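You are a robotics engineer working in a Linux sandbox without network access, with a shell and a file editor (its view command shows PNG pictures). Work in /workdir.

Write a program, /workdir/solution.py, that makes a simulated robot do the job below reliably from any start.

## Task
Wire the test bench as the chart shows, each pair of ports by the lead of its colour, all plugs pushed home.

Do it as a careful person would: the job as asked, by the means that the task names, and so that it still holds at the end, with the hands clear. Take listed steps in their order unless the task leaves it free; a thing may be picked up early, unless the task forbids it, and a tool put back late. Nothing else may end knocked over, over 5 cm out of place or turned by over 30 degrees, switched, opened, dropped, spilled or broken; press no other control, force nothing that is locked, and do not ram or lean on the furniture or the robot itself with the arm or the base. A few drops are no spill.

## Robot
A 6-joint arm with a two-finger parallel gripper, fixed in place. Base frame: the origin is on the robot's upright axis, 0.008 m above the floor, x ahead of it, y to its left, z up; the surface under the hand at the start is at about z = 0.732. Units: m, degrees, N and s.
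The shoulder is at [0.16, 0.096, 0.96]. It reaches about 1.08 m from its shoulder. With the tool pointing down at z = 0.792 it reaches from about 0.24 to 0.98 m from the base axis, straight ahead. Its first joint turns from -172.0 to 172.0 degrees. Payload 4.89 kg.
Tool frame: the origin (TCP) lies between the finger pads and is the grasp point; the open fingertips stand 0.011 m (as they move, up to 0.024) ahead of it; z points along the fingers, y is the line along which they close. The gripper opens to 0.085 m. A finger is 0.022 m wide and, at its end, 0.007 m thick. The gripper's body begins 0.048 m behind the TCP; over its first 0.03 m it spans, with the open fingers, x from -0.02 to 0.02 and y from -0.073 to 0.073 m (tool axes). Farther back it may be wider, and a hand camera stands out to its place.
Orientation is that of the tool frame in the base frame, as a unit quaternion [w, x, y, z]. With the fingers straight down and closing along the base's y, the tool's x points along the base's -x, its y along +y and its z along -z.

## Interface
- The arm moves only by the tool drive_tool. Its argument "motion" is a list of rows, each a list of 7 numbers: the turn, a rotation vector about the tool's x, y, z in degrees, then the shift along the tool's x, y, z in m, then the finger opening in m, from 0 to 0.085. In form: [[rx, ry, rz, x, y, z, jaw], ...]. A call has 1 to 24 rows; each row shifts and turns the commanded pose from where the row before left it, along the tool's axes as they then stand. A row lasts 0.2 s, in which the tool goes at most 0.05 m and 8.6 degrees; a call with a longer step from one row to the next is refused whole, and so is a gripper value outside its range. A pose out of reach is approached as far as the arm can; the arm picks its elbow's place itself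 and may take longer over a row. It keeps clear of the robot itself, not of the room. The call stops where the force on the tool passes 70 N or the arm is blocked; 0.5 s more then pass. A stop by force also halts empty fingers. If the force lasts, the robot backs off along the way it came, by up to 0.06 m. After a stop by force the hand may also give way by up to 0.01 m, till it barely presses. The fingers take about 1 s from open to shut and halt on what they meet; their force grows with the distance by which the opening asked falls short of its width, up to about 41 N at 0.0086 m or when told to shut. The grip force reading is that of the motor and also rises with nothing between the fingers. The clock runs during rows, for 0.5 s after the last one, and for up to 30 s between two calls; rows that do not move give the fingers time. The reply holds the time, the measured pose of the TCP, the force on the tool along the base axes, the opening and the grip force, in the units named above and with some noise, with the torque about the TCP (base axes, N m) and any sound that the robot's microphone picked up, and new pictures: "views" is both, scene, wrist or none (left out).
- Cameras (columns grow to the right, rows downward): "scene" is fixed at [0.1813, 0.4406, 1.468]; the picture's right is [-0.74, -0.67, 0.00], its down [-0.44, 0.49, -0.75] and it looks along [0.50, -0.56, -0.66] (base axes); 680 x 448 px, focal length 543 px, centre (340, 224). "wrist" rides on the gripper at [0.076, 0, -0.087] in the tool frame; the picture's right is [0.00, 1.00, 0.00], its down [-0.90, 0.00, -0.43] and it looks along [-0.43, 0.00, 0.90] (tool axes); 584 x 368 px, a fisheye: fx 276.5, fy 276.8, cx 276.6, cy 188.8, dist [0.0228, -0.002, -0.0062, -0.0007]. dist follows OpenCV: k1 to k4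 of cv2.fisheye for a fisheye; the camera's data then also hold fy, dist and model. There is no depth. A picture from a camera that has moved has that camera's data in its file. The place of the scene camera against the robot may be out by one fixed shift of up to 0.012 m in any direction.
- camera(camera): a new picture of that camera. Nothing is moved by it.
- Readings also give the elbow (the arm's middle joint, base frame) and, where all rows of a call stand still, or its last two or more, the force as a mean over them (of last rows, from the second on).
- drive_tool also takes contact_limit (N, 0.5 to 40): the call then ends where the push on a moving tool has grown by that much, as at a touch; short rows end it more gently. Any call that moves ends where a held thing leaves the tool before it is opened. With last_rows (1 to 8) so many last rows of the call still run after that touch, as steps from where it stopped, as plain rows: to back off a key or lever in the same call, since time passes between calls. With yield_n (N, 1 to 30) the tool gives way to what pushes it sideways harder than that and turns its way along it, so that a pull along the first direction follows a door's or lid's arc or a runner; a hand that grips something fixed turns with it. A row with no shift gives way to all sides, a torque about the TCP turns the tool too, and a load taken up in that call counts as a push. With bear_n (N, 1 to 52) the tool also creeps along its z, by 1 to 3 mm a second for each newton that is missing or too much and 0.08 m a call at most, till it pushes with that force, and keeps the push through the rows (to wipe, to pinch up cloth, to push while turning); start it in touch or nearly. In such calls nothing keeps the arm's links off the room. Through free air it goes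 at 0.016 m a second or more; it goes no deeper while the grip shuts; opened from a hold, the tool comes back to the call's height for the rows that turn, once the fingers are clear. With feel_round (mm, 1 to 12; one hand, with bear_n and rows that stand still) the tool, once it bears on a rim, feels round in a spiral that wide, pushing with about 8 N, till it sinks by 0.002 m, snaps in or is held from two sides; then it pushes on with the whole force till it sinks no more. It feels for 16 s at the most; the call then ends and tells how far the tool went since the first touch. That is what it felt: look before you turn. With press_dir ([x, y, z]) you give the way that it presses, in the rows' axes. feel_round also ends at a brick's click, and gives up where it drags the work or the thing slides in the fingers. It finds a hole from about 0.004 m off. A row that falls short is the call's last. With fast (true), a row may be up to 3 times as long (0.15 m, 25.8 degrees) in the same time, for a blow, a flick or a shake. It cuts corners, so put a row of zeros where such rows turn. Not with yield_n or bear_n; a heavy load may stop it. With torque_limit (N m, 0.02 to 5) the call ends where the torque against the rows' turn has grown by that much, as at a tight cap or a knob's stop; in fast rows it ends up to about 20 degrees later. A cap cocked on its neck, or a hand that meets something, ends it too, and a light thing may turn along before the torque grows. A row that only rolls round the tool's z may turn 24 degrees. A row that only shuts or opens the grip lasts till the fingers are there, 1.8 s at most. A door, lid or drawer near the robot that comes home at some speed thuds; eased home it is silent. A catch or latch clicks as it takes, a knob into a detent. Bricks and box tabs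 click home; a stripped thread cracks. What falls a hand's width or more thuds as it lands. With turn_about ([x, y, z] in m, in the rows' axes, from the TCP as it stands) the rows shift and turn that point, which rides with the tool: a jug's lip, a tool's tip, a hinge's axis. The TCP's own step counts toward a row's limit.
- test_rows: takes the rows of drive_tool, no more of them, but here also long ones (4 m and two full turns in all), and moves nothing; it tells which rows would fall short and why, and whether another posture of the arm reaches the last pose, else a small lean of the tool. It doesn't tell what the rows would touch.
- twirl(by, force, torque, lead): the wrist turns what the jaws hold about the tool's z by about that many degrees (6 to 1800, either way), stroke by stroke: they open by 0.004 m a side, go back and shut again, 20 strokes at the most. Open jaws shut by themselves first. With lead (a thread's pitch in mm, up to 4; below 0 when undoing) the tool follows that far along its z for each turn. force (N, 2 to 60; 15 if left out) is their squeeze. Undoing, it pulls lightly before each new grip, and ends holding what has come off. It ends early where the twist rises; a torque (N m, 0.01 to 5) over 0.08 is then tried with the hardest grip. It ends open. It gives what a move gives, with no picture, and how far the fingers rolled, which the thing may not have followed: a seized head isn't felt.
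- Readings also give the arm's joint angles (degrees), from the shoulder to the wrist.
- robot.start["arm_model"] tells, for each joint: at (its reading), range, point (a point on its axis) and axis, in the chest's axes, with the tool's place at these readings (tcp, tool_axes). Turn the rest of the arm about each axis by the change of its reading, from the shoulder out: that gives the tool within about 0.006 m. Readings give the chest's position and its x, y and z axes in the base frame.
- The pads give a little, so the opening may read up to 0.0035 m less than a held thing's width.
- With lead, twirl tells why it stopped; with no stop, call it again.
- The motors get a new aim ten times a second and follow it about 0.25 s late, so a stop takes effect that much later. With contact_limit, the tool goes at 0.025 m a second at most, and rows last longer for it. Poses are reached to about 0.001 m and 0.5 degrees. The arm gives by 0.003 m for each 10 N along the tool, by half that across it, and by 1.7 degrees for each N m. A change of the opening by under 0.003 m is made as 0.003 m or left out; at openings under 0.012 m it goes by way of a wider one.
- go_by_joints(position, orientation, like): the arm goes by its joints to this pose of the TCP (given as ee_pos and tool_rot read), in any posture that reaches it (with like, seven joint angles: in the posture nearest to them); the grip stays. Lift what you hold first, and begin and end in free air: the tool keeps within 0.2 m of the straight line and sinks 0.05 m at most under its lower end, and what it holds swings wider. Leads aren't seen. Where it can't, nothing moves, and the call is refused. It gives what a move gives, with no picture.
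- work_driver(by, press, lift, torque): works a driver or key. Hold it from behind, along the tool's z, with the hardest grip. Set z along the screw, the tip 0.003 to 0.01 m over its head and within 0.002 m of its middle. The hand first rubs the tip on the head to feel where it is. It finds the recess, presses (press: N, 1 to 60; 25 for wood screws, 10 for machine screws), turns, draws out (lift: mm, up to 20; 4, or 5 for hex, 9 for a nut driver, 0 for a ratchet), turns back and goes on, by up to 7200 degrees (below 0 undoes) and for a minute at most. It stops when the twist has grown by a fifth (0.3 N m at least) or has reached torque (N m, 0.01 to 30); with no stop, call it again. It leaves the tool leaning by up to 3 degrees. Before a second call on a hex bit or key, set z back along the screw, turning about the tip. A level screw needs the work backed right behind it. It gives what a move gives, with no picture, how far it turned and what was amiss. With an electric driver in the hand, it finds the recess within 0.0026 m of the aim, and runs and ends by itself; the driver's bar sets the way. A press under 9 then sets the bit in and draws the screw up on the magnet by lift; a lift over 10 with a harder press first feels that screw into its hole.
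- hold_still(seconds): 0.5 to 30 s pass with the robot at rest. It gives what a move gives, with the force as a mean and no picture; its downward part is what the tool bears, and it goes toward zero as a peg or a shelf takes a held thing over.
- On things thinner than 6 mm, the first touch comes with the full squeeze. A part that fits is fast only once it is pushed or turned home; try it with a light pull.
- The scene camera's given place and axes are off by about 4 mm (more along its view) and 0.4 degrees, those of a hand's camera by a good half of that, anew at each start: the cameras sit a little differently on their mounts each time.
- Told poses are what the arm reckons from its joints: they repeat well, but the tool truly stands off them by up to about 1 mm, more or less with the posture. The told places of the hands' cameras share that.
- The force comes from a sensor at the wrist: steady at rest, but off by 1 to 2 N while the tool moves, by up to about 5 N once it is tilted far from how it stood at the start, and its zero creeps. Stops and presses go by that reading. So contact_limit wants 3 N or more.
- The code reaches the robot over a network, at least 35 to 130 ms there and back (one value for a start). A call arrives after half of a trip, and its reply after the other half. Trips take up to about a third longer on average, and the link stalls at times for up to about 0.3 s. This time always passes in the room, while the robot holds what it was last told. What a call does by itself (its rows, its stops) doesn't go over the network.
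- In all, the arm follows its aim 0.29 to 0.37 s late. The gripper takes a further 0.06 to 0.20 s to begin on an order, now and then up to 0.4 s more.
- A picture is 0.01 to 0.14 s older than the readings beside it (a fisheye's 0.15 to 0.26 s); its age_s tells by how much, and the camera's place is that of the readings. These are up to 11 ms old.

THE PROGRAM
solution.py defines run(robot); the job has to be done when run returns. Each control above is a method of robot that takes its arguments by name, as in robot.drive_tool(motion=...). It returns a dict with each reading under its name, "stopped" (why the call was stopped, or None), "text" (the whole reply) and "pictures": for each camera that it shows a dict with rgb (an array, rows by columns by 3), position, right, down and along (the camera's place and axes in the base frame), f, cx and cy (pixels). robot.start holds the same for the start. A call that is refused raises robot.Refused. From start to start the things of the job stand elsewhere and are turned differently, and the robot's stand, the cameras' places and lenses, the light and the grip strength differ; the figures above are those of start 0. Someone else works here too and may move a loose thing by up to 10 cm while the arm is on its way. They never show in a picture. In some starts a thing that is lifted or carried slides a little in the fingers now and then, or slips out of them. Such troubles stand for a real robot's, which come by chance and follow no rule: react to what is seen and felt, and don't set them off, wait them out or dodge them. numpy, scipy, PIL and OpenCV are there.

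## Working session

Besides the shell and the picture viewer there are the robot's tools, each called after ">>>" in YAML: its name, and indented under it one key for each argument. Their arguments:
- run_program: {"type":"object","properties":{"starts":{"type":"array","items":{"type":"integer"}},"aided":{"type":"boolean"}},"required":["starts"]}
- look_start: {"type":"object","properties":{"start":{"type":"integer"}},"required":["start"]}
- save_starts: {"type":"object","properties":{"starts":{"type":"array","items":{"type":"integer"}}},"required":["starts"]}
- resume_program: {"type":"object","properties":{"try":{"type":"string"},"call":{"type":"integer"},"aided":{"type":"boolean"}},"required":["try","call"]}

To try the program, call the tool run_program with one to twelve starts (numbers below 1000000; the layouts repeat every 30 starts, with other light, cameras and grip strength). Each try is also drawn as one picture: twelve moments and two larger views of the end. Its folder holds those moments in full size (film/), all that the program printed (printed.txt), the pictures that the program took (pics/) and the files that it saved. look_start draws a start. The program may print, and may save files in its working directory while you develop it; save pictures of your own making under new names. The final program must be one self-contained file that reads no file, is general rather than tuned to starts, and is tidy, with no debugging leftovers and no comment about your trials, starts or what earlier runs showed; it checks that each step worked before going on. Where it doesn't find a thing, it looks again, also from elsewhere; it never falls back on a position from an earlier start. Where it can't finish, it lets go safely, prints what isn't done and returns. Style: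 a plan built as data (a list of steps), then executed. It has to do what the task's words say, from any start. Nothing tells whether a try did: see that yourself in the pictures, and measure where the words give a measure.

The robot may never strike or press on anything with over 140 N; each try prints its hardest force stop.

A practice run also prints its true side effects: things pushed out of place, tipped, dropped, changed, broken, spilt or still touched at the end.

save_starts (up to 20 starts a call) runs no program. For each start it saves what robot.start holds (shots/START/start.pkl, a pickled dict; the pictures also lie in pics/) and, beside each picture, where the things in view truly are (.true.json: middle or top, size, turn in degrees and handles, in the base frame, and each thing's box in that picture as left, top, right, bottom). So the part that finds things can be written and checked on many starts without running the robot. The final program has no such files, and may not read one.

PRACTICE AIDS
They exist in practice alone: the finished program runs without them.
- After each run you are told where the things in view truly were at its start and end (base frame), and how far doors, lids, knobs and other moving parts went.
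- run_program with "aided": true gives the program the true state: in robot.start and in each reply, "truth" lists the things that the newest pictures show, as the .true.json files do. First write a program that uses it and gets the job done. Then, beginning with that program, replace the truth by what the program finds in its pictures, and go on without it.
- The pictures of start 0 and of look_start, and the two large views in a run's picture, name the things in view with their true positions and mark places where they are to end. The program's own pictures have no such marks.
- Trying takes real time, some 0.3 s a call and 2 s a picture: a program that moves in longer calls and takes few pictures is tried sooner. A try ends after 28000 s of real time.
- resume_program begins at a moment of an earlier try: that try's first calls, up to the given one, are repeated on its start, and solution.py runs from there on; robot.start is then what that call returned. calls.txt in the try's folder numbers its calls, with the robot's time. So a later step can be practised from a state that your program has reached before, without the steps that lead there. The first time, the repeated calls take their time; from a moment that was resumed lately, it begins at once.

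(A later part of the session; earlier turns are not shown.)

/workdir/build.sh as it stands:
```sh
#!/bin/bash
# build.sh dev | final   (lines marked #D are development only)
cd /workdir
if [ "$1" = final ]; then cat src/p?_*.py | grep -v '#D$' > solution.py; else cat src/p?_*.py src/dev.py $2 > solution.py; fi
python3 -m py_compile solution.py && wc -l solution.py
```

```bash
cd /workdir && cat src/p1_data.py src/p2_geom.py src/p3_bench.py && ./build.sh dev
```

```text
"""Wires the test bench as its chart shows.

Lengths are in metres, angles in degrees.  Once the bench is found, all work is done in the
bench frame: the origin lies on the table under the supply's minus port, x points into the
fronts of the devices, y to the left along them, z up.
"""
import copy
from collections import Counter, namedtuple
from itertools import product

import cv2
import numpy as np
from scipy import ndimage
from scipy.optimize import least_squares
from scipy.spatial import cKDTree
from scipy.spatial.transform import Rotation

# The chart: lead, port, port.
CHART = [
    ("yellow", "SUPPLY 12 V", "TESTER 12 V"),
    ("black", "SUPPLY -", "BOOT BOX -"),
    ("red", "SUPPLY +", "BOOT BOX +"),
    ("white", "HUB 3", "PHONE A"),
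    ("blue", "HUB 1", "PHONE B"),
    ("green", "HUB 4", "PHONE C"),
]

# A plug's origin is its shoulder, where the pin leaves the body; its x runs along the pin.
Shape = namedtuple("Shape", "width height length pin pin_width round")
SHAPES = {
    "banana": Shape(0.011, 0.011, 0.027, 0.016, 0.004, True),
    "barrel": Shape(0.011, 0.011, 0.026, 0.010, 0.0055, True),
    "USB-A": Shape(0.017, 0.009, 0.024, 0.010, 0.012, False),
    "USB-C": Shape(0.013, 0.008, 0.022, 0.008, 0.0085, False),
}

PORT_HEIGHT = 0.034
DARK, RED, METAL = (42, 42, 40), (150, 50, 45), (120, 120, 118)
Port = namedtuple("Port", "y kind collar")
PORTS = {
    "TESTER 12 V": Port(0.115, "barrel", None),
    "SUPPLY 12 V": Port(0.036, "barrel", None),
    "SUPPLY -": Port(0.0, "banana", DARK),
    "SUPPLY +": Port(-0.036, "banana", RED),
    "BOOT BOX +": Port(-0.097, "banana", RED),
    "BOOT BOX -": Port(-0.133, "banana", DARK),
    "HUB 1": Port(-0.197, "USB-A", None),
    "HUB 2": Port(-0.229, "USB-A", None),
    "HUB 3": Port(-0.261, "USB-A", None),
    "HUB 4": Port(-0.293, "USB-A", None),
    "PHONE A": Port(-0.374, "USB-C", None),
    "PHONE B": Port(-0.448, "USB-C", None),
    "PHONE C": Port(-0.522, "USB-C", None),
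}

# The fronts of the devices.
Front = namedtuple("Front", "right left bottom top colour")
FRONTS = {
    "tester": Front(0.075, 0.155, 0.002, 0.058, (70, 72, 75)),
    "supply": Front(-0.055, 0.055, 0.002, 0.145, (172, 172, 160)),
    "boot box": Front(-0.155, -0.075, 0.002, 0.058, (182, 104, 50)),
    "hub": Front(-0.315, -0.175, 0.002, 0.056, (48, 49, 47)),
    "phone stand": Front(-0.557, -0.335, 0.0, 0.027, (105, 106, 104)),
    "phone A": Front(-0.407, -0.341, 0.027, 0.043, (86, 56, 108)),
    "phone B": Front(-0.478, -0.417, 0.027, 0.043, (162, 98, 112)),
    "phone C": Front(-0.552, -0.490, 0.027, 0.043, (48, 116, 120)),
}
KNOBS_Y, KNOB_HEIGHT, KNOB_RADIUS, KNOB_LENGTH = (-0.026, 0.026), 0.080, 0.009, 0.012

AHEAD, LEFT, UP = np.eye(3)


class GiveUp(Exception):
    """The job can't go on."""


# ---------------------------------------------------------------- geometry and cameras

class Pose:
    """A position and a rotation matrix; poses chain with @."""

    def __init__(self, p=(0.0, 0.0, 0.0), R=np.eye(3)):
        self.p, self.R = np.array(p, float), np.array(R, float)

    def __matmul__(self, other):
        return Pose(self.p + self.R @ other.p, self.R @ other.R)

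    def inverse(self):
        return Pose(-self.R.T @ self.p, self.R.T)

    def shifted(self, by):
        return Pose(self.p + by, self.R)

    def outer(self, points):
        """Points given in this frame, as the frame around it has them."""
        return np.asarray(points) @ self.R.T + self.p

    def inner(self, points):
        return (np.asarray(points) - self.p) @ self.R


def turned(heading=0.0, pitch=0.0, roll=0.0):
    return Rotation.from_euler("ZYX", [heading, pitch, roll], degrees=True).as_matrix()


def hand_down(heading=0.0, tilt=0.0):
    """Fingers down and tilted toward the heading, with the camera behind them."""
    return turned(heading, 180.0 - tilt)


def heading_of(vector):
    return float(np.degrees(np.arctan2(vector[1], vector[0])))


def wrapped(angle):
    return (angle + 180.0) % 360.0 - 180.0


def unit(vector):
    return vector / np.maximum(np.linalg.norm(vector, axis=-1, keepdims=True), 1e-12)


def grid(xs, ys, zs):
    """All combinations as points; an axis given by a single number is left out of the shape."""
    return np.squeeze(np.stack(np.meshgrid(xs, ys, zs, indexing="ij"), -1))


def span(half, step):
    count = int(round(half / step))
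    return np.arange(-count, count + 1) * step


class View:
    """A picture with its camera."""

    def __init__(self, picture):
        self.rgb = np.ascontiguousarray(picture["rgb"], np.float32)
        axes = np.column_stack([picture["right"], picture["down"], picture["along"]])
        self.told = self.pose = Pose(picture["position"], axes)
        self.focal = np.array([picture["f"], picture.get("fy", picture["f"])])
        self.centre = np.array([picture["cx"], picture["cy"]])
        self.lens = [*picture["dist"][::-1], 1.0] if picture.get("model") == "fisheye" else None

    def placed(self, frame, mount):
        """The same view in another frame, with the error of the camera's mount taken out."""
        view = copy.copy(self)
        view.pose = frame.inverse() @ self.told @ mount
        return view

    def project(self, points):
        q = self.pose.inner(points)
        if self.lens is None:
            scale = 1.0 / np.maximum(q[..., 2], 1e-3)
        else:
            off_axis = np.maximum(np.hypot(q[..., 0], q[..., 1]), 1e-9)
            angle = np.arctan2(off_axis, q[..., 2])
            scale = angle * np.polyval(self.lens, angle * angle) / off_axis
        return q[..., :2] * scale[..., None] * self.focal + self.centre

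    def pixels(self):
        rows, columns = np.indices(self.rgb.shape[:2])
        return np.dstack([columns, rows])

    def rays(self):
        """The direction of each pixel of a fisheye picture."""
        offset = (self.pixels() - self.centre) / self.focal
        angles = np.linspace(0.0, 1.4, 200)
        bent = angles * np.polyval(self.lens, angles ** 2)
        angle = np.interp(np.linalg.norm(offset, axis=-1, keepdims=True), bent, angles)
        return np.dstack([unit(offset) * np.sin(angle), np.cos(angle)]) @ self.pose.R.T

    def sample(self, points, image=None):
        """What the picture, or an image made from it, shows at a 2-D array of points."""
        pixels = self.project(points).astype(np.float32)
        return cv2.remap(self.rgb if image is None else image, pixels, None, cv2.INTER_LINEAR)


def clear_of_hand(pixels, jaw=0.0):
    """Whether these pixels of a wrist picture show the room rather than the hand or the lens's rim."""
    column, row = pixels[..., 0] - 278, pixels[..., 1]
    hand_begins = np.interp(abs(column) - 1200 * jaw, [42, 50, 90, 240], [206, 258, 264, 350])
    return (row > 1) & (row < hand_begins) & (abs(column) < 275) & (np.hypot(column, row - 189) < 290)


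# ---------------------------------------------------------------- the arm

class Arm:
    """Moves the tool between poses of the work frame and keeps the newest readings."""

    def __init__(self, robot):
        self.robot = robot
        self.frame, self.mount = Pose(), Pose()
        self.sounds, self.misses = "", []
        self._read(robot.start)
        self._aim = self._measured
        self.jaw = min(self.opening, 0.085)

    def _read(self, reply):
        w, x, y, z = reply["tool_rot"]
        self._measured = Pose(reply["ee_pos"], Rotation.from_quat([x, y, z, w]).as_matrix())
        self.reply, self.opening = reply, reply["grip_width"]
        self.sounds += str(reply.get("heard") or "")

    @property
    def pose(self):
        return self.frame.inverse() @ self._measured

    @property
    def aim(self):
        return self.frame.inverse() @ self._aim

    @property
    def force(self):
        return self.frame.R.T @ self.reply.get("mean force", self.reply["force"])

    def move(self, *path, jaw=None, step=0.04, rest=0, **options):
        """Goes through the poses in straight lines; False if it was stopped on the way."""
        self.jaw = self.jaw if jaw is None else jaw
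        rows, start = [], self.aim
        for goal in path or [start]:
            leg = start.inverse() @ goal
            turn = Rotation.from_matrix(leg.R).as_rotvec(degrees=True)
            count = int(max(np.linalg.norm(leg.p) / step, np.linalg.norm(turn) / 8.0)) + 1
            for i in range(count):
                so_far = Rotation.from_rotvec(turn * i / count, degrees=True)
                rows.append([*(turn / count), *so_far.inv().apply(leg.p / count), self.jaw])
            start = goal
        rows = np.array(rows + [[0.0] * 6 + [self.jaw]] * rest).tolist()
        views = options.pop("views", None)
        while rows:
            batch, rows = rows[:24], rows[24:]
            if views and not rows:
                options["views"] = views
            self._read(self.robot.drive_tool(motion=batch, **options))
            if self.reply["stopped"]:
                self._aim = self._measured
                return False
        self._aim = self.frame @ start
        return True

    def settle(self, goal):
        """Goes to a nearby pose and makes up for what the arm falls short of it."""
        self.move(goal, step=0.004, rest=1)
        if np.linalg.norm(goal.p - self.pose.p) > 0.0002:
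            self.move(self.aim.shifted(np.clip(goal.p - self.pose.p, -0.0015, 0.0015)), rest=1)

    def reaches(self, pose):
        """Whether the arm gets there without stretching out straight or winding up its wrist."""
        tool = self.frame @ pose
        wrist = tool.outer([0.0, 0.0, -0.242]) - [0.06, 0.0, 0.96]
        swing = heading_of(wrist) - np.degrees(np.arcsin(min(0.134 / np.hypot(*wrist[:2]), 1.0)))
        sideways = turned(swing)[:, 1]
        forearm_end = wrist + 0.1 * unit(np.cross(sideways, tool.R[:, 2])) - 0.134 * sideways
        return (0.25 < np.linalg.norm(forearm_end) < 0.805 and abs(heading_of(-pose.R[:, 0])) < 125
                and abs(wrapped(heading_of(-tool.R[:, 0]) - swing)) < 165)

    def look(self, *path, **options):
        """The wrist camera's view from the end of the path."""
        if self.move(*path, rest=2, views="wrist", **options):
            picture = self.reply["pictures"]["wrist"]
        else:
            picture = self.robot.camera(camera="wrist")["pictures"]["wrist"]
        return View(picture).placed(self.frame, self.mount)


# ---------------------------------------------------------------- finding the bench

def colour_patches(points, hsv, hue, spread, saturation):
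    """Middle and cell count of each patch of one colour in a picture laid out over points."""
    mask = (abs(wrapped(hsv[..., 0] - hue)) < spread) & (hsv[..., 1] > saturation) & (hsv[..., 2] > 40)
    labels, count = ndimage.label(ndimage.binary_dilation(mask, iterations=2))
    patches = [points[mask & (labels == i + 1)] for i in range(count)]
    return [(patch.mean(0), len(patch)) for patch in patches if len(patch) > 12]


def spot_bench(view, table_z):
    """A rough bench frame from the orange boot box and the purple phone, or None."""
    points = grid(np.arange(-0.2, 1.2, 0.004), span(1.1, 0.004), table_z + 0.04)
    hsv = cv2.cvtColor(view.placed(Pose(), Pose()).sample(points), cv2.COLOR_RGB2HSV)
    phones = colour_patches(points, hsv, 275, 22, 0.33)
    pairs = [(min(box_size, 300) * phone_size, box, phone)
             for box, box_size in colour_patches(points, hsv, 24, 11, 0.55) if box_size > 100
             for phone, phone_size in phones if abs(np.linalg.norm(box - phone) - 0.262) < 0.06]
    if not pairs:
        return None
    _, box, phone = max(pairs, key=lambda pair: pair[0])
    middle = Pose((box + phone) / 2, turned(heading_of(box - phone) - 90))
    return middle @ Pose([-0.035, 0.245, -0.04])


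def paint_fronts(points):
    """The colours that the fronts of the devices have at these points of the plane x = 0."""
    y, z = points[..., 1], points[..., 2]
    image = np.full(points.shape, 175, np.float32)
    for front in FRONTS.values():
        image[(y > front.right) & (y < front.left) & (z > front.bottom)] = front.colour
    for port in PORTS.values():
        shape, across, up = SHAPES[port.kind], abs(y - port.y), abs(z - PORT_HEIGHT)
        if port.collar:
            image[np.hypot(across, up) < 0.0095] = FRONTS["supply"].colour
            image[np.hypot(across, up) < 0.0083] = port.collar
        if shape.round:
            outside = np.hypot(across, up) - shape.pin_width / 2
        else:
            outside = np.maximum(across - shape.pin_width / 2, up - shape.pin_width * 0.18)
        image[outside < 0.0013] = METAL
        image[outside < 0.0004] = (34, 34, 33)
    return image


def align_fronts(views, frame):
    """The frame near the given one in which the fronts look most like they should, and how much."""
    points = np.vstack([grid(0.0, np.arange(f.right + 0.004, f.left, 0.008), np.arange(f.bottom + 0.004, min(f.top, 0.06), 0.008)).reshape(-1, 3)
                        for f in FRONTS.values()] + [grid(-0.012, np.arange(-0.55, 0.15, 0.008), 0.0)])
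    tints = np.array([[0.3, 0.3, 0.3], [1.0, -1.0, 0.0], [0.5, 0.5, -1.0]], np.float32).T

    def pattern(colours):
        colours = colours @ tints
        return unit((colours - colours.mean(-2, keepdims=True)).reshape(*colours.shape[:-2], -1))

    model = pattern(paint_fronts(points))
    for step, count in ((0.014, 5), (0.006, 2), (0.003, 2), (0.0015, 2)):
        images = [cv2.GaussianBlur(view.rgb, (0, 0), 0.5 + 200 * step) for view in views]
        shifts = grid(span(count * step, step), span(count * step, step), span(2 * step, step)).reshape(-1, 3)
        results = []
        for turn in span(count * step, step) * 150:
            swung = frame @ Pose(-0.2 * LEFT, turned(turn)) @ Pose(0.2 * LEFT)
            scores = np.mean([pattern(view.placed(swung, Pose()).sample(points + shifts[:, None], image)) @ model
                              for view, image in zip(views, images)], 0)
            results.append((swung @ Pose(shifts[scores.argmax()]), scores.max()))
        frame, likeness = max(results, key=lambda result: result[1])
    return frame, likeness


def port_place(name):
    return np.array([0.0, PORTS[name].y, PORT_HEIGHT])


def match_port(view, place, reach):
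    """The pixel at which the view shows the port expected within reach of place, or None."""
    cell, sight = 0.0002, place - view.pose.p
    patch, area = (place + grid(0.0, span(0.011 + extra, cell), span(0.006 + extra, cell)) for extra in (0, reach))
    if not clear_of_hand(view.project(patch[::10, ::10])).all() or unit(sight)[0] < 0.45:
        return None
    blur = 0.7 * np.linalg.norm(sight) / view.focal[0] / cell
    model = cv2.GaussianBlur(paint_fronts(patch), (0, 0), blur)
    score = cv2.matchTemplate(view.sample(area), model, cv2.TM_CCOEFF_NORMED)
    i, j = np.unravel_index(score.argmax(), score.shape)
    if score[i, j] < 0.7 or not (0 < i < len(score) - 1 and 0 < j < len(score) - 1):
        return None
    shift = [index - (len(score) - 1) / 2 + (c - a) / (2 * (2 * b - a - c) + 1e-9)
             for index, (a, b, c) in ((i, score[i - 1:i + 2, j]), (j, score[i, j - 1:j + 2]))]
    return view.project(place + cell * np.array([0.0, *shift]))


def fit_bench(views, frame, mount, reach):
    """Fits the bench frame and the camera's mount to the ports seen in the views.

    Returns them with the names of the ports, one for each sighting that agrees with the fit."""
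    sightings, names = [], []
    for view in views:
        pixels = {name: match_port(view.placed(frame, mount), port_place(name), reach) for name in PORTS}
        seen = [name for name in PORTS if pixels[name] is not None]
        if seen:
            sightings.append((view, [port_place(name) for name in seen], [pixels[name] for name in seen]))
            names += seen
    if not sightings:
        return frame, mount, []

    def poses(x):
        return frame @ Pose(x[:3] / 1000, turned(x[3])), Pose(x[4:7] / 1000, turned(*x[7:]))

    def errors(x):
        return np.vstack([view.placed(*poses(x)).project(places) - pixels for view, places, pixels in sightings])

    def residuals(x):
        return np.r_[errors(x).ravel() / 0.4, x[4:7] / 4.0, x[7:] / 0.4]

    x = least_squares(residuals, np.zeros(10), loss="soft_l1").x
    return (*poses(x), [name for name, error in zip(names, errors(x)) if np.linalg.norm(error) < 1.5])
1335 solution.py
```

>>> run_program:
  starts: [4,8,14,15,24,1,20,22,6,2]
  aided: true

```text
start 4: the program ran to its end; ended at 1859 s after 891 calls; force stops 0; side effects: none; picture: runs/010_start4/film.png
truly, at the start (base frame, m): red test lead middle [0.559, 0.041, 0.744]; red plug middle [0.644, 0.135, 0.744], turned -53.0 degrees; red plug middle [0.689, 0.081, 0.745], turned -68.0 degrees; yellow test lead middle [0.591, 0.023, 0.742]; yellow plug middle [0.723, 0.031, 0.744], turned -98.0 degrees; yellow plug middle [0.705, -0.022, 0.744], turned -97.0 degrees; black test lead middle [0.504, -0.073, 0.741]; black plug middle [0.624, -0.024, 0.744], turned -80.0 degrees; black plug middle [0.634, -0.075, 0.744], turned -80.0 degrees; green test lead middle [0.538, -0.296, 0.742]; green plug middle [0.646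, -0.23, 0.743], turned -71.0 degrees; green plug middle [0.663, -0.28, 0.743], turned -70.0 degrees; white test lead middle [0.445, -0.29, 0.745]; white plug middle [0.569, -0.344, 0.744], turned -118.0 degrees; white plug middle [0.525, -0.371, 0.744], turned -119.0 degrees; blue test lead middle [0.554, -0.39, 0.743]
truly, at the end (base frame, m): red test lead middle [0.635, -0.043, 0.766]; red plug middle [0.748, -0.111, 0.773], turned -100.0 degrees; red plug middle [0.759, -0.051, 0.773], turned 80.0 degrees; yellow test lead middle [0.672, 0.037, 0.758]; yellow plug middle [0.768, 0.02, 0.773], turned -101.0 degrees; yellow plug middle [0.782, 0.098, 0.773], turned -100.0 degrees; black test lead middle [0.632, -0.066, 0.755]; black plug middle [0.765, -0.016, 0.773], turned -100.0 degrees; black plug middle [0.741, -0.146, 0.773], turned -100.0 degrees; green test lead middle [0.597, -0.377, 0.756]; green plug middle [0.71, -0.303, 0.773], turned -103.0 degrees; green plug middle [0.669, -0.528, 0.773], turned -103.0 degrees; white test lead middle [0.587, -0.319, 0.755]; white plug middle [0.716, -0.272, 0.772], turned -99.0 degrees; white plug middle [0.696, -0.383, 0.773], turned -101.0 degrees; blue test lead middle [0.613, -0.292, 0.761]
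Not done: the blue lead isn't in PHONE B.

start 8: the program did not end by itself; ended at 152 s after 57 calls; force stops 0; side effects: none; picture: runs/010_start8/film.png
truly, at the start (base frame, m): red test lead middle [0.54, 0.25, 0.74]; red plug middle [0.619, 0.334, 0.741], turned -65.0 degrees; red plug middle [0.674, 0.299, 0.741], turned -64.0 degrees; yellow test lead middle [0.556, 0.211, 0.739]; yellow plug middle [0.689, 0.199, 0.741], turned -102.0 degrees; yellow plug middle [0.665, 0.18, 0.741], turned -87.0 degrees; black test lead middle [0.581, 0.022, 0.739]; black plug middle [0.666, 0.12, 0.741], turned -53.0 degrees; black plug middle [0.698, 0.078, 0.741], turned -50.0 degrees; green test lead middle [0.499, -0.023, 0.742]; green plug middle [0.602, 0.055, 0.74], turned -65.0 degrees; green plug middle [0.626, -0.013, 0.74], turned -70.0 degrees; white test lead middle [0.534, -0.062, 0.738]; white plug middle [0.66, -0.074, 0.74], turned -110.0 degrees; white plug middle [0.642, -0.123, 0.739], turned -102.0 degrees; blue test lead middle [0.586, -0.222, 0.738]
truly, at the end (base frame, m): red test lead middle [0.529, 0.248, 0.74]; red plug middle [0.621, 0.339, 0.741], turned -58.0 degrees; red plug middle [0.654, 0.291, 0.741], turned -61.0 degrees; yellow test lead middle [0.465, 0.212, 0.74]; yellow plug middle [0.502, 0.11, 0.741], turned 50.0 degrees; yellow plug middle [0.611, 0.159, 0.741], turned 68.0 degrees; black test lead middle [0.581, 0.022, 0.739]; black plug middle [0.666, 0.12, 0.741], turned -53.0 degrees; black plug middle [0.698, 0.078, 0.741], turned -50.0 degrees; green test lead middle [0.499, -0.023, 0.742]; green plug middle [0.602, 0.055, 0.74], turned -65.0 degrees; white test lead middle [0.534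, -0.062, 0.738]; blue test lead middle [0.586, -0.222, 0.738]

start 14: the program ran to its end; ended at 2049 s after 1065 calls; force stops 0; side effects: none; picture: runs/010_start14/film.png
truly, at the start (base frame, m): red test lead middle [0.184, 0.573, 0.739]; red plug middle [0.28, 0.66, 0.742], turned -59.0 degrees; red plug middle [0.307, 0.616, 0.742], turned -59.0 degrees; yellow test lead middle [0.446, 0.39, 0.741]; yellow plug middle [0.429, 0.518, 0.743], turned -2.0 degrees; yellow plug middle [0.482, 0.51, 0.742], turned -5.0 degrees; black test lead middle [0.427, 0.434, 0.74]; black plug middle [0.54, 0.497, 0.742], turned -71.0 degrees; black plug middle [0.558, 0.444, 0.743], turned -72.0 degrees; green test lead middle [0.58, 0.261, 0.739]; green plug middle [0.548, 0.381, 0.741], turned 2.0 degrees; green plug middle [0.6, 0.387, 0.741], turned 1.0 degrees; white test lead middle [0.626, 0.186, 0.74]; white plug middle [0.635, 0.314, 0.741], turned -13.0 degrees; white plug middle [0.681, 0.295, 0.741], turned -17.0 degrees; blue test lead middle [0.7, 0.282, 0.739]
truly, at the end (base frame, m): red test lead middle [0.434, 0.473, 0.755]; red plug middle [0.472, 0.599, 0.771], turned -33.0 degrees; red plug middle [0.523, 0.566, 0.771], turned -32.0 degrees; yellow test lead middle [0.338, 0.542, 0.755]; yellow plug middle [0.343, 0.677, 0.771], turned -32.0 degrees; yellow plug middle [0.409, 0.635, 0.771], turned -33.0 degrees; black test lead middle [0.421, 0.487, 0.754]; black plug middle [0.441, 0.618, 0.771], turned -33.0 degrees; black plug middle [0.554, 0.546, 0.771], turned -32.0 degrees; green test lead middle [0.725, 0.305, 0.755]; green plug middle [0.687, 0.458, 0.771], turned -32.0 degrees; green plug middle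 [0.88, 0.334, 0.771], turned -33.0 degrees; white test lead middle [0.643, 0.345, 0.751]; white plug middle [0.66, 0.475, 0.771], turned -33.0 degrees; white plug middle [0.755, 0.414, 0.771], turned -33.0 degrees; blue test lead middle [0.667, 0.352, 0.757]

start 15: the program did not end by itself; ended at 1278 s after 609 calls; force stops 2, the hardest at 87 N; side effects: none; picture: runs/010_start15/film.png
truly, at the start (base frame, m): red test lead middle [0.605, 0.034, 0.75]; red plug middle [0.734, 0.028, 0.753], turned -104.0 degrees; red plug middle [0.722, -0.023, 0.753], turned -104.0 degrees; yellow test lead middle [0.585, -0.141, 0.752]; yellow plug middle [0.706, -0.092, 0.753], turned -77.0 degrees; yellow plug middle [0.704, -0.128, 0.753], turned -69.0 degrees; black test lead middle [0.569, -0.165, 0.752]; black plug middle [0.699, -0.197, 0.753], turned -114.0 degrees; black plug middle [0.668, -0.244, 0.753], turned -114.0 degrees; green test lead middle [0.579, -0.405, 0.753]; green plug middle [0.647, -0.313, 0.752], turned -91.0 degrees; green plug middle [0.646, -0.365, 0.752], turned -91.0 degrees; white test lead middle [0.467, -0.337, 0.75]; white plug middle [0.59, -0.31, 0.752], turned -90.0 degrees; white plug middle [0.59, -0.362, 0.752], turned -90.0 degrees; blue test lead middle [0.576, -0.607, 0.75]
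truly, at the end (base frame, m): red test lead middle [0.705, -0.054, 0.781]; red plug middle [0.765, -0.159, 0.782], turned -98.0 degrees; red plug middle [0.773, -0.099, 0.782], turned -98.0 degrees; yellow test lead middle [0.663, -0.021, 0.776]; yellow plug middle [0.692, -0.021, 0.762], turned -156.0 degrees; yellow plug middle [0.79, 0.051, 0.782], turned 84.0 degrees; black test lead middle [0.663, -0.094, 0.778]; black plug middle [0.761, -0.195, 0.782], turned -98.0 degrees; black plug middle [0.778, -0.063, 0.782], turned -98.0 degrees; green test lead middle [0.579, -0.405, 0.753]; green plug middle [0.647, -0.313, 0.752], turned -91.0 degrees; green plug middle [0.646, -0.365, 0.752], turned -91.0 degrees; white test lead middle [0.467, -0.337, 0.75]; white plug middle [0.59, -0.31, 0.752], turned -90.0 degrees; white plug middle [0.59, -0.362, 0.752], turned -90.0 degrees; blue test lead middle [0.576, -0.607, 0.75]

start 24: the program ran to its end; ended at 1652 s after 864 calls; force stops 1, the hardest at 87 N; side effects: none; picture: runs/010_start24/film.png
truly, at the start (base frame, m): red test lead middle [0.625, 0.083, 0.733]; red plug middle [0.755, 0.081, 0.736], turned -102.0 degrees; red plug middle [0.744, 0.03, 0.736], turned -102.0 degrees; yellow test lead middle [0.583, -0.003, 0.733]; yellow plug middle [0.709, -0.015, 0.736], turned -107.0 degrees; yellow plug middle [0.694, -0.064, 0.736], turned -107.0 degrees; black test lead middle [0.574, -0.126, 0.733]; black plug middle [0.703, -0.109, 0.736], turned -94.0 degrees; black plug middle [0.699, -0.161, 0.736], turned -94.0 degrees; green test lead middle [0.599, -0.243, 0.733]; green plug middle [0.725, -0.236, 0.735], turned -99.0 degrees; green plug middle [0.716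, -0.287, 0.734], turned -99.0 degrees; white test lead middle [0.581, -0.476, 0.733]; white plug middle [0.682, -0.399, 0.735], turned -68.0 degrees; white plug middle [0.703, -0.448, 0.734], turned -66.0 degrees; blue test lead middle [0.503, -0.508, 0.735]
truly, at the end (base frame, m): red test lead middle [0.653, -0.096, 0.747]; red plug middle [0.781, -0.065, 0.764], turned -94.0 degrees; red plug middle [0.776, -0.126, 0.764], turned -95.0 degrees; yellow test lead middle [0.665, 0.054, 0.747]; yellow plug middle [0.79, 0.086, 0.764], turned -94.0 degrees; yellow plug middle [0.784, 0.007, 0.764], turned -95.0 degrees; black test lead middle [0.655, -0.084, 0.749]; black plug middle [0.784, -0.029, 0.764], turned -94.0 degrees; black plug middle [0.773, -0.161, 0.764], turned -95.0 degrees; green test lead middle [0.583, -0.253, 0.733]; green plug middle [0.695, -0.187, 0.735], turned -85.0 degrees; green plug middle [0.709, -0.332, 0.734], turned -112.0 degrees; white test lead middle [0.639, -0.357, 0.739]; white plug middle [0.761, -0.289, 0.764], turned -94.0 degrees; white plug middle [0.745, -0.468, 0.734], turned -119.0 degrees; blue test lead middle [0.651, -0.342, 0.749]
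Not done: the yellow lead isn't in SUPPLY 12 V.
Not done: the black lead isn't in SUPPLY -.
Not done: the black lead isn't in BOOT BOX -.
Not done: the red lead isn't in SUPPLY +.
Not done: the red lead isn't in BOOT BOX +.
Not done: the white lead isn't in PHONE A.
Not done: the green lead isn't in HUB 4.
Not done: the green lead isn't in PHONE C.

start 1: the program ran to its end; ended at 1627 s after 867 calls; force stops 0; side effects: none; picture: runs/010_start1/film.png
truly, at the start (base frame, m): red test lead middle [0.649, 0.279, 0.744]; red plug middle [0.779, 0.285, 0.747], turned -99.0 degrees; red plug middle [0.771, 0.233, 0.747], turned -99.0 degrees; yellow test lead middle [0.648, 0.15, 0.744]; yellow plug middle [0.773, 0.168, 0.747], turned -94.0 degrees; yellow plug middle [0.77, 0.116, 0.747], turned -94.0 degrees; black test lead middle [0.626, 0.029, 0.744]; black plug middle [0.755, 0.041, 0.747], turned -96.0 degrees; black plug middle [0.749, -0.011, 0.747], turned -96.0 degrees; green test lead middle [0.626, -0.141, 0.745]; green plug middle [0.702, -0.045, 0.746], turned -45.0 degrees; green plug middle [0.741, -0.085, 0.746], turned -59.0 degrees; white test lead middle [0.657, -0.11, 0.744]; white plug middle [0.774, -0.151, 0.746], turned -124.0 degrees; white plug middle [0.751, -0.197, 0.745], turned -121.0 degrees; blue test lead middle [0.559, -0.341, 0.744]
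truly, at the end (base frame, m): red test lead middle [0.707, 0.141, 0.76]; red plug middle [0.824, 0.144, 0.775], turned -88.0 degrees; red plug middle [0.826, 0.083, 0.775], turned -88.0 degrees; yellow test lead middle [0.699, 0.227, 0.759]; yellow plug middle [0.814, 0.295, 0.775], turned -87.0 degrees; yellow plug middle [0.817, 0.216, 0.775], turned -87.0 degrees; black test lead middle [0.714, 0.127, 0.763]; black plug middle [0.828, 0.047, 0.775], turned -88.0 degrees; black plug middle [0.822, 0.18, 0.775], turned -88.0 degrees; green test lead middle [0.734, -0.21, 0.762]; green plug middle [0.832, -0.113, 0.775], turned -88.0 degrees; green plug middle [0.841, -0.341, 0.775], turned -88.0 degrees; white test lead middle [0.716, -0.153, 0.758]; white plug middle [0.83, -0.081, 0.775], turned -88.0 degrees; white plug middle [0.835, -0.194, 0.775], turned -88.0 degrees; blue test lead middle [0.734, -0.161, 0.762]

start 20: the program ran to its end; ended at 1759 s after 1000 calls; force stops 1, the hardest at 93 N; side effects: none; picture: runs/010_start20/film.png
truly, at the start (base frame, m): red test lead middle [0.648, 0.211, 0.744]; red plug middle [0.779, 0.226, 0.746], turned -95.0 degrees; red plug middle [0.771, 0.182, 0.746], turned -90.0 degrees; yellow test lead middle [0.67, 0.18, 0.745]; yellow plug middle [0.791, 0.124, 0.746], turned -124.0 degrees; yellow plug middle [0.751, 0.092, 0.746], turned -121.0 degrees; black test lead middle [0.574, 0.068, 0.743]; black plug middle [0.701, 0.044, 0.746], turned -112.0 degrees; black plug middle [0.682, -0.004, 0.746], turned -112.0 degrees; green test lead middle [0.533, -0.073, 0.743]; green plug middle [0.647, -0.126, 0.745], turned -127.0 degrees; green plug middle [0.615, -0.167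, 0.744], turned -127.0 degrees; white test lead middle [0.63, -0.261, 0.743]; white plug middle [0.755, -0.28, 0.745], turned -111.0 degrees; white plug middle [0.737, -0.329, 0.744], turned -111.0 degrees; blue test lead middle [0.46, -0.437, 0.743]
truly, at the end (base frame, m): red test lead middle [0.694, 0.038, 0.76]; red plug middle [0.814, 0.024, 0.774], turned -98.0 degrees; red plug middle [0.805, -0.037, 0.775], turned -98.0 degrees; yellow test lead middle [0.713, 0.126, 0.76]; yellow plug middle [0.832, 0.173, 0.774], turned 82.0 degrees; yellow plug middle [0.821, 0.095, 0.774], turned 81.0 degrees; black test lead middle [0.687, 0.012, 0.757]; black plug middle [0.819, 0.059, 0.774], turned -98.0 degrees; black plug middle [0.8, -0.072, 0.774], turned -98.0 degrees; green test lead middle [0.66, -0.318, 0.756]; green plug middle [0.774, -0.23, 0.774], turned -98.0 degrees; green plug middle [0.742, -0.457, 0.774], turned -98.0 degrees; white test lead middle [0.636, -0.291, 0.743]; white plug middle [0.758, -0.28, 0.745], turned -97.0 degrees; white plug middle [0.757, -0.298, 0.744], turned -77.0 degrees; blue test lead middle [0.611, -0.443, 0.75]
Not done: the white lead isn't in HUB 3.
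Not done: the white lead isn't in PHONE A.
Not done: the blue lead isn't in HUB 1.

start 22: the program ran to its end; ended at 1520 s after 743 calls; force stops 0; side effects: tw yellow lead is still touched; picture: runs/010_start22/film.png
truly, at the start (base frame, m): red test lead middle [0.265, 0.598, 0.74]; red plug middle [0.234, 0.726, 0.743], turned 3.0 degrees; red plug middle [0.286, 0.724, 0.743], turned 3.0 degrees; yellow test lead middle [0.341, 0.561, 0.742]; yellow plug middle [0.345, 0.687, 0.743], turned -17.0 degrees; yellow plug middle [0.395, 0.672, 0.743], turned -17.0 degrees; black test lead middle [0.31, 0.483, 0.74]; black plug middle [0.334, 0.606, 0.743], turned -21.0 degrees; black plug middle [0.374, 0.597, 0.743], turned -23.0 degrees; green test lead middle [0.505, 0.392, 0.74]; green plug middle [0.492, 0.517, 0.742], turned -6.0 degrees; green plug middle [0.544, 0.511, 0.742], turned -6.0 degrees; white test lead middle [0.602, 0.357, 0.742]; white plug middle [0.605, 0.495, 0.742], turned -7.0 degrees; white plug middle [0.645, 0.459, 0.742], turned -2.0 degrees; blue test lead middle [0.668, 0.381, 0.74]
truly, at the end (base frame, m): red test lead middle [0.343, 0.605, 0.757]; red plug middle [0.434, 0.693, 0.772], turned -31.0 degrees; red plug middle [0.381, 0.724, 0.772], turned -30.0 degrees; yellow test lead middle [0.032, 0.519, 0.872]; yellow plug middle [0.125, 0.545, 0.746], turned 9.0 degrees; yellow plug middle [0.05, 0.537, 0.84], turned 29.0 degrees; black test lead middle [0.35, 0.6, 0.755]; black plug middle [0.35, 0.742, 0.772], turned -30.0 degrees; black plug middle [0.465, 0.674, 0.772], turned -30.0 degrees; green test lead middle [0.633, 0.45, 0.755]; green plug middle [0.601, 0.591, 0.772],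 turned -33.0 degrees; green plug middle [0.798, 0.475, 0.772], turned -33.0 degrees; white test lead middle [0.578, 0.47, 0.752]; white plug middle [0.574, 0.607, 0.772], turned -30.0 degrees; white plug middle [0.671, 0.55, 0.772], turned -30.0 degrees; blue test lead middle [0.589, 0.483, 0.759]
Stopped: the remaining plugs aren't to be seen
Not done: the yellow lead isn't in SUPPLY 12 V.

start 6: the program ran to its end; ended at 1862 s after 947 calls; force stops 0; side effects: none; picture: runs/010_start6/film.png
truly, at the start (base frame, m): red test lead middle [0.648, 0.339, 0.748]; red plug middle [0.777, 0.36, 0.751], turned -92.0 degrees; red plug middle [0.775, 0.308, 0.751], turned -92.0 degrees; yellow test lead middle [0.704, 0.16, 0.748]; yellow plug middle [0.78, 0.261, 0.751], turned -49.0 degrees; yellow plug middle [0.815, 0.222, 0.751], turned -49.0 degrees; black test lead middle [0.648, 0.024, 0.75]; black plug middle [0.72, 0.126, 0.751], turned -51.0 degrees; black plug middle [0.774, 0.08, 0.752], turned -59.0 degrees; green test lead middle [0.704, 0.017, 0.748]; green plug middle [0.829, 0.035, 0.75], turned -94.0 degrees; green plug middle [0.825, -0.017, 0.75], turned -91.0 degrees; white test lead middle [0.675, -0.147, 0.748]; white plug middle [0.785, -0.085, 0.75], turned -73.0 degrees; white plug middle [0.801, -0.135, 0.75], turned -73.0 degrees; blue test lead middle [0.744, -0.246, 0.748]
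truly, at the end (base frame, m): red test lead middle [0.724, 0.207, 0.763]; red plug middle [0.839, 0.22, 0.78], turned -80.0 degrees; red plug middle [0.849, 0.16, 0.78], turned -80.0 degrees; yellow test lead middle [0.698, 0.297, 0.763]; yellow plug middle [0.809, 0.368, 0.78], turned -80.0 degrees; yellow plug middle [0.823, 0.291, 0.78], turned -80.0 degrees; black test lead middle [0.722, 0.171, 0.763]; black plug middle [0.832, 0.256, 0.78], turned -80.0 degrees; black plug middle [0.855, 0.125, 0.78], turned -80.0 degrees; green test lead middle [0.793, -0.164, 0.764]; green plug middle [0.881, -0.033, 0.78], turned -80.0 degrees; green plug middle [0.92, -0.259, 0.78], turned -80.0 degrees; white test lead middle [0.766, -0.075, 0.76]; white plug middle [0.875, -0.002, 0.78], turned -80.0 degrees; white plug middle [0.893, -0.113, 0.779], turned -80.0 degrees; blue test lead middle [0.782, -0.082, 0.766]

start 2: the program did not end by itself; ended at 381 s after 169 calls; force stops 0; side effects: none; picture: runs/010_start2/film.png
truly, at the start (base frame, m): red test lead middle [0.319, 0.53, 0.735]; red plug middle [0.35, 0.661, 0.737], turned -23.0 degrees; red plug middle [0.401, 0.625, 0.737], turned -28.0 degrees; yellow test lead middle [0.389, 0.568, 0.734]; yellow plug middle [0.477, 0.659, 0.737], turned -56.0 degrees; yellow plug middle [0.506, 0.616, 0.737], turned -56.0 degrees; black test lead middle [0.404, 0.471, 0.734]; black plug middle [0.503, 0.556, 0.737], turned -61.0 degrees; black plug middle [0.528, 0.511, 0.737], turned -61.0 degrees; green test lead middle [0.5, 0.408, 0.734]; green plug middle [0.608, 0.473, 0.736], turned -71.0 degrees; green plug middle [0.625, 0.424, 0.736], turned -71.0 degrees; white test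 lead middle [0.623, 0.29, 0.734]; white plug middle [0.669, 0.407, 0.736], turned -34.0 degrees; white plug middle [0.713, 0.378, 0.736], turned -34.0 degrees; blue test lead middle [0.717, 0.175, 0.734]
truly, at the end (base frame, m): red test lead middle [0.307, 0.532, 0.735]; red plug middle [0.346, 0.659, 0.737], turned -23.0 degrees; red plug middle [0.352, 0.644, 0.737], turned -11.0 degrees; yellow test lead middle [0.372, 0.567, 0.734]; yellow plug middle [0.415, 0.687, 0.737], turned -45.0 degrees; yellow plug middle [0.506, 0.616, 0.737], turned -56.0 degrees; black test lead middle [0.48, 0.501, 0.741]; black plug middle [0.54, 0.607, 0.737], turned -43.0 degrees; black plug middle [0.582, 0.588, 0.766], turned -45.0 degrees; green test lead middle [0.5, 0.408, 0.734]; green plug middle [0.608, 0.473, 0.736], turned -71.0 degrees; green plug middle [0.625, 0.424, 0.736], turned -71.0 degrees; white test lead middle [0.623, 0.29, 0.734]; white plug middle [0.669, 0.407, 0.736], turned -34.0 degrees; white plug middle [0.713, 0.378, 0.736], turned -34.0 degrees; blue test lead middle [0.717, 0.175, 0.734]
```

```bash
cd /workdir; for s in 8 15 2; do echo == $s; cat runs/010_start$s/printed.txt | tail -5; tail -n 6 runs/010_start$s/notes.txt | cut -c1-220; ls runs/010_start$s; done; tail -qn1 runs/010_*/notes.txt | cut -c1-100
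```

```text
== 8
c50 p36 scene 1 views 11 t 125
c50 p36 choices red/S+:6.1(0) red/B+:6.5(1) whi/PA:7.6(0) red/S+:7.9(0) whi/H3:8.1(1)
c50 p36 STEP red SUPPLY + 0.99 try 1 plugs 12 12
c52 p38 seen red banana  0.99 [-61.9 42.0 5.4] hd 18 pitch -0.15 err [0.1 -0.3 -0.5 0.5 0.0]
c52 p38 grip 0.23 tilt 26.00 [-3.5 -0.0 4.8] 22.00 z 5.50 -0.00
c53 p39 hover 0.99 [0.2 0.3]
calls.txt
film
film.png
notes.txt
pics
printed.txt
solution.py
== 15
c568 p259   push [1.9 35.2 55.9] [-32.0 1.4 0.5] 
c569 p259   push [2.1 35.2 55.9] [-35.1 -0.5 1.0] 
c570 p259   push [2.2 35.2 55.9] [-37.9 -0.7 1.8] 
c571 p259   push [2.3 35.2 56.0] [-40.7 -0.5 2.4] 
c572 p259   push [2.3 35.2 56.0] [-44.0 -0.5 2.9] 
c573 p259   push [2.5 35.4 56.0] [-47.1 -0.3 3.0] 
calls.txt
film
film.png
notes.txt
pics
printed.txt
solution.py
== 2
c135 p79 STEP black SUPPLY - 0.86 try 2 plugs 10 11
c137 p81 seen black banana  0.83 [-15.2 -69.1 5.5] hd 8 pitch -0.87 err [-0.1 0.4 0.1 -0.5 0.0]
c137 p81 FREE 0.80 4.00 [-58.9 -0.9 19.4]
c142 p82 down True [0.4 1.1 0.5] [-0.3 -0.4 0.6]
c143 p82 width 3.20
c143 p82 free [-15.2 -69.1 5.5] [-128.7 -101.7 25.2]
calls.txt
film
film.png
notes.txt
pics
printed.txt
solution.py
c855 p281 END real 2064 s sim 1627.30
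c1049 p383 END real 2456 s sim 2049.10
c573 p259   push [2.5 35.4 56.0] [-47.1 -0.3 3.0] 
c143 p82 free [-15.2 -69.1 5.5] [-128.7 -101.7 25.2]
c976 p388 END real 2266 s sim 1759.20
c731 p307 END real 2118 s sim 1520.10
c845 p395 END real 2000 s sim 1651.70
c871 p395 END real 2598 s sim 1859.40
c933 p332 END real 2204 s sim 1862.20
c53 p39 hover 0.99 [0.2 0.3]
```

```bash
cd /workdir && for s in 8 15 2; do echo == $s; tail -n 4 runs/010_start$s/calls.txt | cut -c1-260; ls -la --time-style=full-iso runs/010_start$s | cut -c24-; done; free -g; nproc; cat /sys/fs/cgroup/memory.max /sys/fs/cgroup/memory.events 2>/dev/null; dmesg 2>/dev/null | tail -5
```

```text
== 8
54 147.5 s drive_tool
55 148.7 s drive_tool
56 149.9 s drive_tool
57 151.8 s drive_tool

nt    4096 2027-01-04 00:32:52.738949834 +0000 .
nt    4096 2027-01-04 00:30:18.750943340 +0000 ..
nt    1206 1970-01-01 00:00:00.000000000 +0000 calls.txt
nt    4096 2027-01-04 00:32:52.554949827 +0000 film
nt 1504348 1970-01-01 00:00:00.000000000 +0000 film.png
nt     817 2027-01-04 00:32:43.110949428 +0000 notes.txt
nt    4096 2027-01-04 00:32:42.798754684 +0000 pics
nt       0 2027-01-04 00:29:57.226856107 +0000 printed.txt
nt   65658 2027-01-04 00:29:56.939338152 +0000 solution.py
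== 15
606 1272.0 s drive_tool
607 1273.8 s drive_tool
608 1275.7 s drive_tool
609 1277.6 s drive_tool

nt    4096 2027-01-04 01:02:18.307024303 +0000 .
nt    4096 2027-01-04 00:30:18.750943340 +0000 ..
nt   13935 1970-01-01 00:00:00.000000000 +0000 calls.txt
nt    4096 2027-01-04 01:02:18.047024292 +0000 film
nt 1518832 1970-01-01 00:00:00.000000000 +0000 film.png
nt   14867 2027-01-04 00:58:26.644458857 +0000 notes.txt
nt   20480 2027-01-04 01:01:57.075023408 +0000 pics
nt       0 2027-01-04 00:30:07.818942878 +0000 printed.txt
nt   65658 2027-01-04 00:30:07.547596499 +0000 solution.py
== 2
166 375.7 s drive_tool
167 377.6 s drive_tool
168 379.5 s drive_tool
169 381.3 s drive_tool

nt    4096 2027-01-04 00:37:31.794961605 +0000 .
nt    4096 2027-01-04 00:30:18.750943340 +0000 ..
nt    3727 1970-01-01 00:00:00.000000000 +0000 calls.txt
nt    4096 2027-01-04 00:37:31.118961576 +0000 film
nt 1580126 1970-01-01 00:00:00.000000000 +0000 film.png
nt    2772 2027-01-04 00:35:52.302957408 +0000 notes.txt
nt   12288 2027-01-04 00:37:03.446960409 +0000 pics
nt       0 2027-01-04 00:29:57.110942427 +0000 printed.txt
nt   65658 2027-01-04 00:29:56.844880274 +0000 solution.py
               total        used        free      shared  buff/cache   available
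Mem:               3           0           3           0           0           3
Swap:              0           0           0
2
```

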